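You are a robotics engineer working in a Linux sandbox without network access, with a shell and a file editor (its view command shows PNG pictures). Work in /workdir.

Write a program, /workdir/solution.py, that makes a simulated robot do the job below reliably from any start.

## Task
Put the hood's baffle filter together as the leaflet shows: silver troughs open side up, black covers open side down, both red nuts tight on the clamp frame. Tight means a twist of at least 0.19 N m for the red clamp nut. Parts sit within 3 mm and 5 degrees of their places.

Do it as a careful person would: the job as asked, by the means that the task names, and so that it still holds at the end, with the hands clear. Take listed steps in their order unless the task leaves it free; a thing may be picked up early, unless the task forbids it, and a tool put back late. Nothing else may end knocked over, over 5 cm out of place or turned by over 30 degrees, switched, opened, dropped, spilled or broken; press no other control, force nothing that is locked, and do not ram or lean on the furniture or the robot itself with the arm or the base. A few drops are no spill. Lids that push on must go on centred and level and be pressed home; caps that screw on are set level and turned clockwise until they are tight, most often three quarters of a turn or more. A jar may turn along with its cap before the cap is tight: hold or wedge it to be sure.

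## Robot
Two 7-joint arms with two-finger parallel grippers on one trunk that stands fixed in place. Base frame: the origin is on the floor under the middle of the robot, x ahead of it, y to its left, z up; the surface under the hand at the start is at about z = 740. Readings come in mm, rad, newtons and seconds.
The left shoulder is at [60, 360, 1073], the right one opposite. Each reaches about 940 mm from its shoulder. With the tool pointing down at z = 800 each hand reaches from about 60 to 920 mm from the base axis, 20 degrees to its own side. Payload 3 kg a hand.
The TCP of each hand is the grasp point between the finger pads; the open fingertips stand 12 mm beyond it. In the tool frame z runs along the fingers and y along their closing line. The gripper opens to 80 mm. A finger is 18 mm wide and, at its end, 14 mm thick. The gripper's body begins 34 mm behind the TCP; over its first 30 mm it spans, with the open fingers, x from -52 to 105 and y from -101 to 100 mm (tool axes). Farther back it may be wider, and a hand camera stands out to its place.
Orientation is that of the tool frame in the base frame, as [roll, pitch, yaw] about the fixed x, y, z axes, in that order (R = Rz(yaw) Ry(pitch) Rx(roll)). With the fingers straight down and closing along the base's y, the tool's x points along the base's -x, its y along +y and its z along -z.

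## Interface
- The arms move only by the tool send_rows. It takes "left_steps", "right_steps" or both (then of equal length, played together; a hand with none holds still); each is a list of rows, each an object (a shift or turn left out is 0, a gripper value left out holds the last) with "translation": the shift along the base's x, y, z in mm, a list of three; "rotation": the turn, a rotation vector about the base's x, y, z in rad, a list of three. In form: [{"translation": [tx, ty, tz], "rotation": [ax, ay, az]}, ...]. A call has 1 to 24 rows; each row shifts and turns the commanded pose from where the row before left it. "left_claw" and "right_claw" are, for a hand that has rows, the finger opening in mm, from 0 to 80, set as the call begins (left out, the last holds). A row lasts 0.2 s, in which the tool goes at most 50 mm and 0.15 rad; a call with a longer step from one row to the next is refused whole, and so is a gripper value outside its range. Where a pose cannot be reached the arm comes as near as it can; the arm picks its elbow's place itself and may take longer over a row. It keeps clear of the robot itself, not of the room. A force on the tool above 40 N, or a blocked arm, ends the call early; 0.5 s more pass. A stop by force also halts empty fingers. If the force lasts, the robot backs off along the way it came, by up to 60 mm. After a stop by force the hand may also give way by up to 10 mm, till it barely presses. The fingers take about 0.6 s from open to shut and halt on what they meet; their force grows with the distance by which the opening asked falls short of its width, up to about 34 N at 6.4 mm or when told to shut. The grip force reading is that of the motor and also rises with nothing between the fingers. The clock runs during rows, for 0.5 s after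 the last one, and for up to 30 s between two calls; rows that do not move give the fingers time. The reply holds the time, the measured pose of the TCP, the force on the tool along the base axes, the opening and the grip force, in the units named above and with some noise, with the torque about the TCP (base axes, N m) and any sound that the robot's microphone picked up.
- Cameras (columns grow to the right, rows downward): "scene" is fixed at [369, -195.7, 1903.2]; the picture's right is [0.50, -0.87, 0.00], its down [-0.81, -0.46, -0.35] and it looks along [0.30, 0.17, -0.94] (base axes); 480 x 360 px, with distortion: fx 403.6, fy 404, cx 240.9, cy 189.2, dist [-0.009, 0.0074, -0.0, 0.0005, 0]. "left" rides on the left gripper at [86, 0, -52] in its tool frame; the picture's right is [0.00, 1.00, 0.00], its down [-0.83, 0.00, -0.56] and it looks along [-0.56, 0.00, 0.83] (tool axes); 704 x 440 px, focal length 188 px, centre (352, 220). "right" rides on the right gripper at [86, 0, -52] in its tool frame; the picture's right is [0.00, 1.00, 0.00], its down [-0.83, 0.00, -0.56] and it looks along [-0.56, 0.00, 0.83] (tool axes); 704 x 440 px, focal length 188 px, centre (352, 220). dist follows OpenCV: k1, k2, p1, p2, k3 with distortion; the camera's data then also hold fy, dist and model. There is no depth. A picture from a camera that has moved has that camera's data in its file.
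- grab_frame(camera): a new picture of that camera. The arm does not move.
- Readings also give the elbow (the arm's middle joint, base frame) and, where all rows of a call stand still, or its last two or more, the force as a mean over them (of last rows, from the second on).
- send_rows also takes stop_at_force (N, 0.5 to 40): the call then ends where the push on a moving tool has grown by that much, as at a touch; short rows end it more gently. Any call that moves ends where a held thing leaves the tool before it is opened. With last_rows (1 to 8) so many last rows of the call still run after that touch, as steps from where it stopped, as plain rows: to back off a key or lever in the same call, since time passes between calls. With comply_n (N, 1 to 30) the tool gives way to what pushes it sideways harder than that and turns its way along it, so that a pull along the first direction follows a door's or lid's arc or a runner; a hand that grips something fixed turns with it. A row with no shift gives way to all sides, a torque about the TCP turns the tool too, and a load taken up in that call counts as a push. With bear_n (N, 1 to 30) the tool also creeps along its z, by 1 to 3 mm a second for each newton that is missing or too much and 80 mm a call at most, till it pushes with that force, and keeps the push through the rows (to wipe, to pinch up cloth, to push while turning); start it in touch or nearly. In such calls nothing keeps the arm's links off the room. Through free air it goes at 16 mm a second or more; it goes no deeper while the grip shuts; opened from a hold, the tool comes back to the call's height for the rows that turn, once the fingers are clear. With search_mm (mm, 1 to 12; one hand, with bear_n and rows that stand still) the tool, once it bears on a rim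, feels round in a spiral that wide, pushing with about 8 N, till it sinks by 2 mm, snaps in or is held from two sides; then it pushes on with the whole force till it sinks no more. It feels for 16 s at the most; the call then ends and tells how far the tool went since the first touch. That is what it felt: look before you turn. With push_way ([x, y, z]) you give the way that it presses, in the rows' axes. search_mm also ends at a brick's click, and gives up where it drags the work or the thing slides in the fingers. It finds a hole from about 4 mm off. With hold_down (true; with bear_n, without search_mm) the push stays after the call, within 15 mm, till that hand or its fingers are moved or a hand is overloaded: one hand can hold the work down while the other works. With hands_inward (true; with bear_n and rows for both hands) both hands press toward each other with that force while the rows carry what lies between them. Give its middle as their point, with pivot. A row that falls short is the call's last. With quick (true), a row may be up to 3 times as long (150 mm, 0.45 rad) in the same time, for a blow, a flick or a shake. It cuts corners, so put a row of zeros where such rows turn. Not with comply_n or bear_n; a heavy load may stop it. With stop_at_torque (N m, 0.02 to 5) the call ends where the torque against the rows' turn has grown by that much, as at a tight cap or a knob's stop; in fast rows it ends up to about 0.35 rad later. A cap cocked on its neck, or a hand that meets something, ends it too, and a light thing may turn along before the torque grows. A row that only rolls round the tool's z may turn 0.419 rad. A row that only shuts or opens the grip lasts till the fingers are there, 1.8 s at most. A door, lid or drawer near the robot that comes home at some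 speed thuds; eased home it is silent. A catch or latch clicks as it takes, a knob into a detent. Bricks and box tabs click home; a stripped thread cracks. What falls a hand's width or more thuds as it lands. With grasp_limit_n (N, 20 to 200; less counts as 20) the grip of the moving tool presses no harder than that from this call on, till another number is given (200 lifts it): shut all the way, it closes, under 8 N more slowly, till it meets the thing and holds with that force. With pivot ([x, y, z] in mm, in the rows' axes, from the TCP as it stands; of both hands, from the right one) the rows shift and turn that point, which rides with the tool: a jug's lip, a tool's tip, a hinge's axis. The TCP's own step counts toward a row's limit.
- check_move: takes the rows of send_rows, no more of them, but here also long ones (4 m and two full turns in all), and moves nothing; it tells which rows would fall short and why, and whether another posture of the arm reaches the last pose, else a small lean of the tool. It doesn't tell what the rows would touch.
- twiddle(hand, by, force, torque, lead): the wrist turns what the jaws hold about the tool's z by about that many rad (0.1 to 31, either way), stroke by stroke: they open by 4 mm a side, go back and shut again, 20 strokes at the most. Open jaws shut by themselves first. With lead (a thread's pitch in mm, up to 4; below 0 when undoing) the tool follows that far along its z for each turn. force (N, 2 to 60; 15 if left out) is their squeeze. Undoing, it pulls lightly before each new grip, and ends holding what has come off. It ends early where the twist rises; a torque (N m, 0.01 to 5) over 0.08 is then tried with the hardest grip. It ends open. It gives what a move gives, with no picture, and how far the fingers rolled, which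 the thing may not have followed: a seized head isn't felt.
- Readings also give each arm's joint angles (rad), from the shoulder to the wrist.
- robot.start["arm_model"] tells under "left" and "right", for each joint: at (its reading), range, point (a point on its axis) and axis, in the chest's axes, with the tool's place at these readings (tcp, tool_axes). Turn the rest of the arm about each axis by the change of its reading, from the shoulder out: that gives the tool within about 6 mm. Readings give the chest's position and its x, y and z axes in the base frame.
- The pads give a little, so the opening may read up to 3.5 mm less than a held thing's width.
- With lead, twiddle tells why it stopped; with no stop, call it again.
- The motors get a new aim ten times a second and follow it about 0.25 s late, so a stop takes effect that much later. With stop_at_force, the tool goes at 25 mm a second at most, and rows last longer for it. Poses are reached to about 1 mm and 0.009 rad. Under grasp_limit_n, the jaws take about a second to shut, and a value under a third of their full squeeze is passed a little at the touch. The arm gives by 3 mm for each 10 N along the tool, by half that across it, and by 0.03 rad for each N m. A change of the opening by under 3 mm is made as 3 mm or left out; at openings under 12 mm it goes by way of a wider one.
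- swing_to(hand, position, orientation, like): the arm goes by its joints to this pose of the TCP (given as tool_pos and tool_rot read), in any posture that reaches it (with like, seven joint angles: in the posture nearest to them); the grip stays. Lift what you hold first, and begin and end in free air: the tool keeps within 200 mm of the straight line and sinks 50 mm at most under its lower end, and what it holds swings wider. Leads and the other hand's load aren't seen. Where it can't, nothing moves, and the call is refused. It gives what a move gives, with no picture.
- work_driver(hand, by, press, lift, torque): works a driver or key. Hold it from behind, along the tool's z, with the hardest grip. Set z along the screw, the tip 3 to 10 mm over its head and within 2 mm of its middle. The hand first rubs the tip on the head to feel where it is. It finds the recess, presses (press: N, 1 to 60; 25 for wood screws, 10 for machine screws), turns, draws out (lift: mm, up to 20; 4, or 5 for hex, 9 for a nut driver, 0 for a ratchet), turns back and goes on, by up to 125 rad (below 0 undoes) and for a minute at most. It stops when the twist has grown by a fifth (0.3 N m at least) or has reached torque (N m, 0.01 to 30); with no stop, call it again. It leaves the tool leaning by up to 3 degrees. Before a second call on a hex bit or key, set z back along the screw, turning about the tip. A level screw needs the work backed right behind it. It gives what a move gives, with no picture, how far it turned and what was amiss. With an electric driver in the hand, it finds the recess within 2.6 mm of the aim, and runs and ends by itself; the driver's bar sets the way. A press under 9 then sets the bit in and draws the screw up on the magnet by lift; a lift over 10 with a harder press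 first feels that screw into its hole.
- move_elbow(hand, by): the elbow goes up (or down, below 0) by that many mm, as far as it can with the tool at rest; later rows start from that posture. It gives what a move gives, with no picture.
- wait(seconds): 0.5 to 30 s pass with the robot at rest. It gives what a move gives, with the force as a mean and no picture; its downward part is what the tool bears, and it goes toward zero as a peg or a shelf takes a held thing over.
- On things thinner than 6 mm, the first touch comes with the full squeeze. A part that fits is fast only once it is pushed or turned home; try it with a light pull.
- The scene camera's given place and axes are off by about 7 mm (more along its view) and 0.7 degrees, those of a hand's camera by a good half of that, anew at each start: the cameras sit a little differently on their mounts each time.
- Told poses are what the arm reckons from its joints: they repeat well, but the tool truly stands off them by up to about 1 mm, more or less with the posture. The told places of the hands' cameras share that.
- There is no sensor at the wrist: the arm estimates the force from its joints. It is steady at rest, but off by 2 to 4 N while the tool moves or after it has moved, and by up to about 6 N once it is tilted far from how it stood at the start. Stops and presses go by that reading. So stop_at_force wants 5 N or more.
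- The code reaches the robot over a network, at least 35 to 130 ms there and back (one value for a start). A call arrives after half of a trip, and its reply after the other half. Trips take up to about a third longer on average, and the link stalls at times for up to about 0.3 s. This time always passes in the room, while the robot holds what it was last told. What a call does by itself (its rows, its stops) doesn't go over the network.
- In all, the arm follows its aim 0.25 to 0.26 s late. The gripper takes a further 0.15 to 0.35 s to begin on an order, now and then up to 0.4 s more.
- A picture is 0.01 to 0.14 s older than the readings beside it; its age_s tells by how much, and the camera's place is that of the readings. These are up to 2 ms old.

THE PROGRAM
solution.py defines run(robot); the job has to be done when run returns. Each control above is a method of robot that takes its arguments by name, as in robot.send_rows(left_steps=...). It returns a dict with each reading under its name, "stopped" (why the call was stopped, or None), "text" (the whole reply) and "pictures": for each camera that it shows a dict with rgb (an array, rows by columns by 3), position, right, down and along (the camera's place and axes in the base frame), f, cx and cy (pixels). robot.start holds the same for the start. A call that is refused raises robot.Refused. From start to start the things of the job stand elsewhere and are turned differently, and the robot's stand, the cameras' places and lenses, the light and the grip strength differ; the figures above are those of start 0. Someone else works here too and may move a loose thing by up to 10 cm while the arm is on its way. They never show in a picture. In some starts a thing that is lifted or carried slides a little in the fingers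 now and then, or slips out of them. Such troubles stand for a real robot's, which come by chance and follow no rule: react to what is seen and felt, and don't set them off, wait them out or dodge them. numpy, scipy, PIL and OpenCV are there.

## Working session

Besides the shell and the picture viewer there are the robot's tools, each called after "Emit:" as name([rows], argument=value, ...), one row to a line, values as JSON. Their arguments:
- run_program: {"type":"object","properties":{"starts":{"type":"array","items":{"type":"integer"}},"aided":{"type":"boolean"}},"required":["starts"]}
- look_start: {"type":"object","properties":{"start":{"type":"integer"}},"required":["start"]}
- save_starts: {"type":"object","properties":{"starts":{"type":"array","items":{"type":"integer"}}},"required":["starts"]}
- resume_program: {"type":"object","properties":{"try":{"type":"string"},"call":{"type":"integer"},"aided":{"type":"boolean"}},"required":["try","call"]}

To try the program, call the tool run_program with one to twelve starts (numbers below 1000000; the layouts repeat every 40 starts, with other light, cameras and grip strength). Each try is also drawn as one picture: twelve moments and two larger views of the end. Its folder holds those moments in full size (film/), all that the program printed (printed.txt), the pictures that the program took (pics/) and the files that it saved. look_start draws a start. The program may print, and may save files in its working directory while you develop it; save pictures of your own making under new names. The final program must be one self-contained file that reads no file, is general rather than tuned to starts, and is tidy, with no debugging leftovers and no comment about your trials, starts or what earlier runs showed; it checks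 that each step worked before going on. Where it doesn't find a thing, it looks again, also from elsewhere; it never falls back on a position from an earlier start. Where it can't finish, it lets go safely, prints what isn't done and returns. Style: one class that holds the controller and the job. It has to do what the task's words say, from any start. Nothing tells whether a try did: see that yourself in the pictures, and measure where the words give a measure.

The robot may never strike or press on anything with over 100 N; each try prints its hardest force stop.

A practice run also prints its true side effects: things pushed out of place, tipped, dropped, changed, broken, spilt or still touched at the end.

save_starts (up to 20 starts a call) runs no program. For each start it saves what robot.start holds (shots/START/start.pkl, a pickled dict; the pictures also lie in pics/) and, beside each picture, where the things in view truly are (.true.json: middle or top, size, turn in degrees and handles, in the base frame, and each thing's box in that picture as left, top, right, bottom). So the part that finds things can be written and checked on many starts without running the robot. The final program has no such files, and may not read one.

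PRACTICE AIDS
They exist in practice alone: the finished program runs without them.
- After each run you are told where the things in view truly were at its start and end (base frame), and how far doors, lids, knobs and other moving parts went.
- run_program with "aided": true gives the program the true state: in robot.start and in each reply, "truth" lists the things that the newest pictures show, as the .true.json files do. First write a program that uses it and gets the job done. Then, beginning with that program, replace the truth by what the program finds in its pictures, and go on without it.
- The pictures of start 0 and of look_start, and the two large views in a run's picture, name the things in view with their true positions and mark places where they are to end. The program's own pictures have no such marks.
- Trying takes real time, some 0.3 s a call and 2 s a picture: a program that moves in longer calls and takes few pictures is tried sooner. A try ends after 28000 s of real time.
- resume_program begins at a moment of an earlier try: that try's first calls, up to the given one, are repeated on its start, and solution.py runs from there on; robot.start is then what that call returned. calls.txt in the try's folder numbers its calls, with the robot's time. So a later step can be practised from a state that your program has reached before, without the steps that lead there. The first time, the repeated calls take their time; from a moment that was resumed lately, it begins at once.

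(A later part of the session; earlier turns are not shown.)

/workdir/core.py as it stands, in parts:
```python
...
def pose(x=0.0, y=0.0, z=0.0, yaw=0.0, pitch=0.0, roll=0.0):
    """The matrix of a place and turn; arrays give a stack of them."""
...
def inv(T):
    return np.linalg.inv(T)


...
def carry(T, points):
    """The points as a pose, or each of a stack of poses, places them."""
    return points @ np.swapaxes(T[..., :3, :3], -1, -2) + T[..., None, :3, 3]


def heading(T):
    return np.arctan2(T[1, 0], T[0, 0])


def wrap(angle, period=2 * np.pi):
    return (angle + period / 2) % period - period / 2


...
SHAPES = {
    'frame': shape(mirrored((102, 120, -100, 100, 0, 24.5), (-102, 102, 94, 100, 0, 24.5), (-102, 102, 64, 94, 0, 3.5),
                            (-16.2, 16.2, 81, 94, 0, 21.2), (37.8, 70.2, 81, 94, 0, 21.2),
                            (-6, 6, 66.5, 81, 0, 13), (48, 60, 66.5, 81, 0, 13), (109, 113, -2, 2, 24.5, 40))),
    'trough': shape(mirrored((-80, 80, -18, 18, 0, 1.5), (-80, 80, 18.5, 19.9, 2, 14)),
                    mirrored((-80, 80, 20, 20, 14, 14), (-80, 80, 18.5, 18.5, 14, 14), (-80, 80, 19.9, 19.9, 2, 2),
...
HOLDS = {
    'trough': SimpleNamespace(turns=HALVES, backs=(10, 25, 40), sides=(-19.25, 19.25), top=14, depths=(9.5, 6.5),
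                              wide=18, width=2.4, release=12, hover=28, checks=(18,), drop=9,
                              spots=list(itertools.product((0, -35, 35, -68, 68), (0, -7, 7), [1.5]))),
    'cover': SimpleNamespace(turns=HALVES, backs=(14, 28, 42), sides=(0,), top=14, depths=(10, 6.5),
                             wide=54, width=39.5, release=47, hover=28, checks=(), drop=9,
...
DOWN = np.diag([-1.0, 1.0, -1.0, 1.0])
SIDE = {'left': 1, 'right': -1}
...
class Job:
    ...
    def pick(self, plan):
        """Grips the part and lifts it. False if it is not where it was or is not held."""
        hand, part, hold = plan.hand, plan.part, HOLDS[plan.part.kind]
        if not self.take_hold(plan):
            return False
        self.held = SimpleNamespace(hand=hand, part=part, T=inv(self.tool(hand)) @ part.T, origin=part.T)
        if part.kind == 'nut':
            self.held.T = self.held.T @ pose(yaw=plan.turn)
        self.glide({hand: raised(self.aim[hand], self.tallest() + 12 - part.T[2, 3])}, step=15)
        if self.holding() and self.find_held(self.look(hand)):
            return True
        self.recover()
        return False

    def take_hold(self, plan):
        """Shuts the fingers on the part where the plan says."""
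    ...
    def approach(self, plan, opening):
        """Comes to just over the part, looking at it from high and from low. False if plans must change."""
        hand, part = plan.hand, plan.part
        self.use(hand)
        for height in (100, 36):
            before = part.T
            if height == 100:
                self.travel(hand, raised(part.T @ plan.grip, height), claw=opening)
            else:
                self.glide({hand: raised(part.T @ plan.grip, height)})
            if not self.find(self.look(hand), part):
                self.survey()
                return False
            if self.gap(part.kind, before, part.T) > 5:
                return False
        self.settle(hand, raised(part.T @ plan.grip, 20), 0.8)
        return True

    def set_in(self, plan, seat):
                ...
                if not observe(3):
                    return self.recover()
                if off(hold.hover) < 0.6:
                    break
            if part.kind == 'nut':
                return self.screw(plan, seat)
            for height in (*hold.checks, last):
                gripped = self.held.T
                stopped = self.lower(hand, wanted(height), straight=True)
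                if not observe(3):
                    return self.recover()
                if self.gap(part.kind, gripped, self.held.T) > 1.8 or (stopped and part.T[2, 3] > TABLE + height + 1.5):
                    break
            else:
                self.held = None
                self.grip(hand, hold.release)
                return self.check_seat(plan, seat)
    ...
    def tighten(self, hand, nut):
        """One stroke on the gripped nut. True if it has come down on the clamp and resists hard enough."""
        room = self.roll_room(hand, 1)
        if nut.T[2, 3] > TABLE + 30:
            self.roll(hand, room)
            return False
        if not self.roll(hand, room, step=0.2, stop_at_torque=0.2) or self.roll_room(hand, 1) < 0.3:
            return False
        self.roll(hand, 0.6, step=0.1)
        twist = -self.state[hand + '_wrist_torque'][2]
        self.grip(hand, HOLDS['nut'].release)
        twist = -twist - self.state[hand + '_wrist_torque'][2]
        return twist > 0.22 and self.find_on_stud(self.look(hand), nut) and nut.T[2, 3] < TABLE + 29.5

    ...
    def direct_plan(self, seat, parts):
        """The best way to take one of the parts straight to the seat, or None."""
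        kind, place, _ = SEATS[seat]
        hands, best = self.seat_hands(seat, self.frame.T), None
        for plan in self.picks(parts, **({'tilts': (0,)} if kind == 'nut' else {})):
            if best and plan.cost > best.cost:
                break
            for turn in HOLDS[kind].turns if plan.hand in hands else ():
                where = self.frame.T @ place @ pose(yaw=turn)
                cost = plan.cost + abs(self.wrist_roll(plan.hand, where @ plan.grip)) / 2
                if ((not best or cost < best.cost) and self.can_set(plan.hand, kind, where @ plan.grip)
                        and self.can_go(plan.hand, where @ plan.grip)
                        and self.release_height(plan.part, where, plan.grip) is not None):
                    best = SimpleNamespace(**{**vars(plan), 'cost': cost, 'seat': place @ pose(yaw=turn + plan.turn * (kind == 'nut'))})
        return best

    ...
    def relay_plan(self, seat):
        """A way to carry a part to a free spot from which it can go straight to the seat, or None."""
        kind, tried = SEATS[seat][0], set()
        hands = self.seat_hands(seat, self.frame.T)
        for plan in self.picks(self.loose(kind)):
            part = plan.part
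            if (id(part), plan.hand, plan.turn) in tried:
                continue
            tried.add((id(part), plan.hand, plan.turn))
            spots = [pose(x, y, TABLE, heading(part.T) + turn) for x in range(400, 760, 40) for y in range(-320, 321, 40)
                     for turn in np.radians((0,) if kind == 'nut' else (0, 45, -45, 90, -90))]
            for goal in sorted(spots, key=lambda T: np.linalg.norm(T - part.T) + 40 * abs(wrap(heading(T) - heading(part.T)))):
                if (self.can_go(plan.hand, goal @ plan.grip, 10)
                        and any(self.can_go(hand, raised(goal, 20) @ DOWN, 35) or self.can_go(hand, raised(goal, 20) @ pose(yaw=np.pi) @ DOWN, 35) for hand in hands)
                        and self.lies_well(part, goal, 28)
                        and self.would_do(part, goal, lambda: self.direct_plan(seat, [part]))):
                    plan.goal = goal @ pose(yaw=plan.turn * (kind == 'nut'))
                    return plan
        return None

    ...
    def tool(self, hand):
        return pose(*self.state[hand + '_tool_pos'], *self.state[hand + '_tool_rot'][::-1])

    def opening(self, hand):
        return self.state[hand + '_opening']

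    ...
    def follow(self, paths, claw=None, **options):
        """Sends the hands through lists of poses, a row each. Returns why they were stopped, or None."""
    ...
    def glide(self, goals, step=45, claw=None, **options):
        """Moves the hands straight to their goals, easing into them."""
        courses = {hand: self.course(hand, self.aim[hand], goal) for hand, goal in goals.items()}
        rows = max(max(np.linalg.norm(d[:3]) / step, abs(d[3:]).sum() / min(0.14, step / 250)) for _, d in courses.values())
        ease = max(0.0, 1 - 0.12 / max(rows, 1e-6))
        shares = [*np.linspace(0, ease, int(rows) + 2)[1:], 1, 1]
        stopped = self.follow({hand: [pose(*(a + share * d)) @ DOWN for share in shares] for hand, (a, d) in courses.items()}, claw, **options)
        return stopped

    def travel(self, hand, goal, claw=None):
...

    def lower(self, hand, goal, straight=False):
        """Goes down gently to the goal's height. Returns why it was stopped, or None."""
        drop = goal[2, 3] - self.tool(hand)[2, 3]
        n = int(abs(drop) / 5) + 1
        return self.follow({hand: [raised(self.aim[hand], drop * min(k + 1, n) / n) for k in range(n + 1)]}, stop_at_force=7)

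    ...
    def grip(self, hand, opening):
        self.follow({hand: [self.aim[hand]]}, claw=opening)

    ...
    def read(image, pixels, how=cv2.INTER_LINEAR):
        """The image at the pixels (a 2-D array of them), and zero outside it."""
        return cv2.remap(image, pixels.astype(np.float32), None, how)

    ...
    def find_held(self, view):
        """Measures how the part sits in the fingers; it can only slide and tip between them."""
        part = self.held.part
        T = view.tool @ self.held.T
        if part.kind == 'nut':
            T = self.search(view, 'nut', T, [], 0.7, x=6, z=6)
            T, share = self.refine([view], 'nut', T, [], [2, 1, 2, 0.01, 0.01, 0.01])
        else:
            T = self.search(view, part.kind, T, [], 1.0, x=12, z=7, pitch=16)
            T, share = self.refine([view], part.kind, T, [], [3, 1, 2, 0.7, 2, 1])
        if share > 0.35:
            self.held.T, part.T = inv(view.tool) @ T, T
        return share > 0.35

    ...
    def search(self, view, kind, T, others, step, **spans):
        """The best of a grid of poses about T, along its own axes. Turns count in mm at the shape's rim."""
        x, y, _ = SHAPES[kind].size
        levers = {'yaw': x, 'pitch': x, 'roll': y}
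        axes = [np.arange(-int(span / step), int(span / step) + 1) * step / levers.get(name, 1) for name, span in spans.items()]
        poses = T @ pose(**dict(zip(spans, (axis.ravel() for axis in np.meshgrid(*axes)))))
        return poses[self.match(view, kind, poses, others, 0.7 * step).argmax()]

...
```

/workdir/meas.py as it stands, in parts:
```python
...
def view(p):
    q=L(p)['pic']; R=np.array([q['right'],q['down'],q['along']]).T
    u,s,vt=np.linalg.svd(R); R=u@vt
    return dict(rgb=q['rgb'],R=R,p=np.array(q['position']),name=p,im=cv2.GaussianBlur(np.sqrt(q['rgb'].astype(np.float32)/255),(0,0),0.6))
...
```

```bash
cd /workdir && python - <<'E'
s=open('core.py').read()
s=s.replace('''        hand, part, hold = plan.hand, plan.part, HOLDS[plan.part.kind]
        if not self.take_hold(plan):
            return False
        self.held = SimpleNamespace(hand=hand, part=part, T=inv(self.tool(hand)) @ part.T, origin=part.T)
        if part.kind == 'nut':
            self.held.T = self.held.T @ pose(yaw=plan.turn)
''','''        hand, part = plan.hand, plan.part
        if not self.take_hold(plan):
            return False
        self.held = SimpleNamespace(hand=hand, part=part, T=inv(self.tool(hand)) @ part.T, origin=part.T)
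''')
s=s.replace("'seat': place @ pose(yaw=turn + plan.turn * (kind == 'nut'))})","'seat': place @ pose(yaw=turn)})")
s=s.replace("plan.goal = goal @ pose(yaw=plan.turn * (kind == 'nut'))","plan.goal = goal")
s=s.replace('''            T = self.search(view, 'nut', T, [], 0.7, x=6, z=6)
            T, share = self.refine([view], 'nut', T, [], [2, 1, 2, 0.01, 0.01, 0.01])
''','''            found = self.search(view, 'nut', pose(*T[:3, 3], heading(view.tool)), [], 0.7, x=6, z=6)
            found, share = self.refine([view], 'nut', found, [], [2, 1, 2, 0.01, 0.01, 0.01])
            T[:3, 3] = found[:3, 3]
''')
s=s.replace(", straight=True)",")").replace("def lower(self, hand, goal, straight=False):","def lower(self, hand, goal):")
s=s.replace('''        stopped = self.follow({hand: [pose(*(a + share * d)) @ DOWN for share in shares] for hand, (a, d) in courses.items()}, claw, **options)
        return stopped
''','''        paths = {hand: [pose(*(a + share * d)) @ DOWN for share in shares] for hand, (a, d) in courses.items()}
        return self.follow(paths, claw, **options)
''')
s=s.replace('''        twist = -self.state[hand + '_wrist_torque'][2]
        self.grip(hand, HOLDS['nut'].release)
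        twist = -twist - self.state[hand + '_wrist_torque'][2]
''','''        gripped = self.state[hand + '_wrist_torque'][2]
        self.grip(hand, HOLDS['nut'].release)
        twist = gripped - self.state[hand + '_wrist_torque'][2]
''')
open('core.py','w').write(s)
E
cat > dev_tail.py <<'E'


# ======================= development wrapper =======================
import pickle, time, functools, traceback
KIND={'filter frame':'frame','silver trough':'trough','black cover':'cover','clamp frame':'clamp','red clamp nut':'nut'}
def txt(T):
    e=np.degrees(Rotation.from_matrix(T[:3,:3]).as_euler('xyz')); return '(%.1f %.1f %.1f|y%.1f p%.1f r%.1f)'%(*T[:3,3],e[2],e[1],e[0])
class Dev(Job):
    def __init__(s,robot):
        s.f=open('log.txt','w'); s.depth=0; s.n=0; s.npic=0; s.meta=[]; s.ev=[]; s.maxel=0; s.quiet=0
        Job.__init__(s,robot)
    def log(s,*a):
        if not s.quiet: print('  '*s.depth+' '.join(map(str,a)),file=s.f,flush=True)
    def call(s,control,**a):
        s.n+=1; s.state.pop('truth',None) if control=='grab_frame' else None
        try: st=Job.call(s,control,**a)
        except s.robot.Refused as e: s.log('#%d REFUSED'%s.n,control,e); raise
        S=s.state; s.maxel=max(s.maxel,S['left_elbow'][1])
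        notes=[l for l in S['text'].split('\n') if l and not l.startswith(('stops so far','left_','right_','chest','clock','right joints','left joints','truth'))]
        if control!='grab_frame':
            hs=[h for h in SIDE if h+'_steps' in a or a.get('hand')==h]
            opt={k:v for k,v in a.items() if not k.endswith('_steps') and k not in('position','orientation','like','hand','push_way')}
            for h in hs:
                s.log('#%d t%.0f %s %s%s %s'%(s.n,S['clock'],control[:5],h[0],len(a.get(h+'_steps',[])),txt(s.tool(h)@DOWN)),'e',(s.tool(h)-s.aim[h])[:3,3].round(1),'o',S[h+'_opening'],'F',S[h+'_contact_force'],'tz',S[h+'_wrist_torque'][2],'q3 %.2f q7 %.2f ey %d'%(S[h+'_joint angles'][2],S[h+'_joint angles'][6],S[h+'_elbow'][1]),opt or '')
            for l in notes: s.log('     >>',l[:260])
            for l in notes:
                for key in ('leant','out of reach','thud','other arm','limit at 40','leaves','left the'):
                    if key in l: s.ev.append('%s#%d'%(key.replace(' ','_'),s.n))
        return st
    def look(s,hand):
        v=Job.look(s,hand); p=s.state['pictures'][hand]; v.n=s.n
        cv2.imwrite('p%04d.png'%s.n,p['rgb'][...,::-1])
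        s.meta.append(dict(n=s.n,hand=hand,pic={k:x for k,x in p.items() if k!='rgb'},tool=v.tool,opening=s.opening(hand),mount=s.mount[hand].copy(),truth=s.state.get('truth'),
            parts=[(q.kind,q.T.copy(),q.seat) for q in [s.frame,*s.parts] if q],held=s.held and (s.held.part.kind,s.held.T.copy())))
        return v
    def true(s,kind,T):
        c=carry(T,np.array([[0,0,SHAPES[kind].size[2]/2]]))[0]
        L=[t for t in s.state.get('truth') or [] if KIND.get(t['name'])==kind]
        if not L: return ''
        t=min(L,key=lambda t:np.linalg.norm(c-t['centre']))
        return 'TRUE d%s yaw %.1f tilt %s'%((c-t['centre']).round(1),np.degrees(wrap(heading(T)-np.radians(t['yaw']+90*(kind in('trough','cover'))),np.pi)),t.get('tilt'))
    def refine(s,views,kind,T,others,sigma,calibrate=False):
        R,share=Job.refine(s,views,kind,T,others,sigma,calibrate)
        s.log('fit p%d'%views[-1].n,kind,txt(R),'share %.2f'%share,s.true(kind,R)); return R,share
    def read_map(s,top):
        cv2.imwrite('map%04d.png'%s.n,(255*np.dstack([top.taken,np.clip(top.light/3+.5,0,1),top.red])[::-1,::-1]).astype(np.uint8))
        Job.read_map(s,top)
        s.log('mat',[int(v) for v in vars(s.mat).values()],'leaflet',txt(s.leaflet))
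        for p in [s.frame,*s.parts]: s.log(' ',p.kind,p.seat,txt(p.T))
    def fill(s,seat):
        pickle.dump({k:getattr(s,k) for k in('aim','mount','mat_green','mat','leaflet','frame','held','active','parts')},open('state%04d.pkl'%s.n,'wb'))
        return Job.fill(s,seat)
def traced(name,mark=None):
    def f(s,*a,**k):
        d=[]
        for x in a:
            if hasattr(x,'grip'): d.append('%s %s grip%s at%s'%(x.hand,x.part.kind,txt(x.grip@DOWN),txt(x.part.T))+(' goal'+txt(x.goal) if hasattr(x,'goal') else ''))
            elif isinstance(x,(int,str)): d.append(str(x))
        s.log('>',name,*d); s.depth+=1
        if mark: s.ev.append(mark+'#%d'%s.n)
        try: r=getattr(Job,name)(s,*a,**k)
        finally: s.depth-=1
        if isinstance(r,(bool,np.bool_)) and not r and name!='tighten': s.log('<',name,'FAILED'); s.ev.append('no_'+name+'#%d'%s.n)
        if name=='check_seat' and a[0].part.seat is None: s.ev.append('UNSEATED#%d'%s.n); s.log('< UNSEATED')
        return r
    setattr(Dev,name,f)
for n_,m_ in dict(calibrate=0,survey=0,pick=0,approach=0,set_in=0,check_seat=0,screw=0,tighten=0,set_down='down',recover='RECOVER',shift_frame='shift',drag='drag').items(): traced(n_,m_)
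def run(robot):
    j=Dev(robot)
    if RESUME:
        for k,v in pickle.loads(RESUME).items(): setattr(j,k,v)
        j.calibrate=lambda:None
    try: j.run()
    except Exception: traceback.print_exc(file=j.f); print(traceback.format_exc()[-400:])
    pickle.dump(j.meta,open('meta.pkl','wb')); j.f.close()
    print('t%d calls %d elbow %d'%(j.state['clock'],j.n,j.maxel),' '.join(j.ev)[:600])
E
cat > build.sh <<'E'
#!/bin/bash
# build.sh [state.pkl]
cd /workdir; cat core.py dev_tail.py > solution.py
python - "$1" <<'P' >> solution.py
import sys
print('RESUME =',repr(open(sys.argv[1],'rb').read()) if sys.argv[1] else None)
P
python -c "import solution" && echo built
E
chmod +x build.sh; ./build.sh
```

```text
built
```

Emit:
run_program(starts=[0,10], aided=true)

```text
start 0: the program ran to its end; ended at 1845 s after 1473 calls; force stops 0; side effects: none; picture: runs/021_start0/film.png
truly, at the start (base frame, mm): filter frame middle [686.0, 39.0, 760.0], turned 84.0 degrees; silver trough middle [508.0, 270.0, 747.0], turned 36.0 degrees; silver trough middle [485.0, 55.0, 747.0], turned 36.0 degrees; silver trough middle [660.0, 270.0, 747.0], turned 22.0 degrees; silver trough middle [790.0, 275.0, 747.0], turned 1.0 degrees; black cover middle [753.0, 438.0, 747.0], turned -87.0 degrees; black cover middle [777.0, 518.0, 747.0], turned 78.0 degrees; black cover middle [438.0, -274.0, 747.0], turned 150.0 degrees; clamp frame middle [734.0, -244.0, 756.0], turned -90.0 degrees; red clamp nut middle [541.0, -271.0, 747.0], turned -146.0 degrees; red clamp nut middle [715.0, -474.0, 747.0], turned 133.0 degrees
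truly, at the end (base frame, mm): filter frame middle [685.0, 38.0, 760.0], turned 84.0 degrees; silver trough middle [683.0, 12.0, 751.0], turned 84.0 degrees; silver trough middle [694.0, 118.0, 751.0], turned 84.0 degrees; silver trough middle [689.0, 65.0, 751.0], turned 84.0 degrees; silver trough middle [677.0, -42.0, 751.0], turned 84.0 degrees; black cover middle [691.0, 91.0, 758.0], turned -96.0 degrees; black cover middle [666.0, 115.0, 772.0], turned 88.0 degrees; black cover middle [687.0, -15.0, 765.0], turned -95.0 degrees; clamp frame middle [734.0, -244.0, 756.0], turned -90.0 degrees; red clamp nut middle [541.0, -271.0, 747.0], turned -146.0 degrees; red clamp nut middle [715.0, -474.0, 747.0], turned 133.0 degrees
Stopped: cannot find the next cover
Not done: cover, cover, clamp, nut, nut
t1844 calls 1473 elbow 433 no_approach#116 no_pick#116 UNSEATED#167 UNSEATED#210 UNSEATED#272 UNSEATED#308 UNSEATED#337 UNSEATED#370 UNSEATED#405 UNSEATED#439 UNSEATED#470 UNSEATED#496 UNSEATED#518 UNSEATED#550 UNSEATED#577 UNSEATED#598 UNSEATED#621 UNSEATED#653 UNSEATED#706 UNSEATED#768 UNSEATED#790 UNSEATED#811 UNSEATED#838 UNSEATED#861 UNSEATED#884 UNSEATED#907 RECOVER#973 down#974 drag#990 out_of_reach#1067 out_of_reach#1069 out_of_reach#1073 out_of_reach#1075 out_of_reach#1077 out_of_reach#1078 out_of_reach#1080 out_of_reach#1081 out_of_reach#1082 out_of_reach#1083 out_of_reach#1084 out_of_reach#1085 out_of_reach#1

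start 10: the program ran to its end; ended at 420 s after 308 calls; force stops 0; side effects: none; picture: runs/021_start10/film.png
truly, at the start (base frame, mm): filter frame middle [630.0, 25.0, 760.0], turned 0.0 degrees; silver trough middle [469.0, 263.0, 747.0], turned 103.0 degrees; silver trough middle [608.0, 232.0, 747.0], turned 2.0 degrees; silver trough middle [714.0, 225.0, 747.0], turned -2.0 degrees; silver trough middle [782.0, 310.0, 747.0], turned 178.0 degrees; black cover middle [620.0, 362.0, 747.0], turned -98.0 degrees; black cover middle [718.0, 463.0, 747.0], turned 105.0 degrees; black cover middle [541.0, -410.0, 747.0], turned 4.0 degrees; clamp frame middle [790.0, -406.0, 756.0], turned -97.0 degrees; red clamp nut middle [636.0, -205.0, 747.0], turned 132.0 degrees; red clamp nut middle [734.0, -223.0, 747.0], turned 137.0 degrees
truly, at the end (base frame, mm): filter frame middle [630.0, 25.0, 760.0], turned 0.0 degrees; silver trough middle [712.0, 25.0, 751.0], turned 0.0 degrees; silver trough middle [546.0, 211.0, 747.0], turned 2.0 degrees; silver trough middle [714.0, 225.0, 747.0], turned -2.0 degrees; silver trough middle [782.0, 310.0, 747.0], turned 178.0 degrees; black cover middle [620.0, 362.0, 747.0], turned -98.0 degrees; black cover middle [718.0, 463.0, 747.0], turned 105.0 degrees; black cover middle [541.0, -410.0, 747.0], turned 4.0 degrees; clamp frame middle [790.0, -406.0, 756.0], turned -97.0 degrees; red clamp nut middle [636.0, -205.0, 747.0], turned 132.0 degrees; red clamp nut middle [734.0, -223.0, 747.0], turned 137.0 degrees
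Stopped: cannot find the frame
Not done: trough, trough, trough, trough, cover, cover, cover, clamp, nut, nut
t420 calls 308 elbow 485 left_the#54 RECOVER#56 no_approach#85 no_pick#85 RECOVER#138 down#139 RECOVER#199 down#200 leant#214 leant#217 out_of_reach#218 other_arm#218 out_of_reach#220 other_arm#220 out_of_reach#222 other_arm#222 out_of_reach#223 other_arm#223 out_of_reach#224 other_arm#224 out_of_reach#225 other_arm#225 out_of_reach#226 other_arm#226 out_of_reach#227 other_arm#227 out_of_reach#228 other_arm#228 RECOVER#290 down#291 out_of_reach#292 other_arm#292 out_of_reach#296 other_arm#296 out_of_reach#297 other_arm#297 out_of_reach#298 other_arm#298 out_of_reach#299 other_arm#299 out_of_reach#299 other_arm#299 out
```

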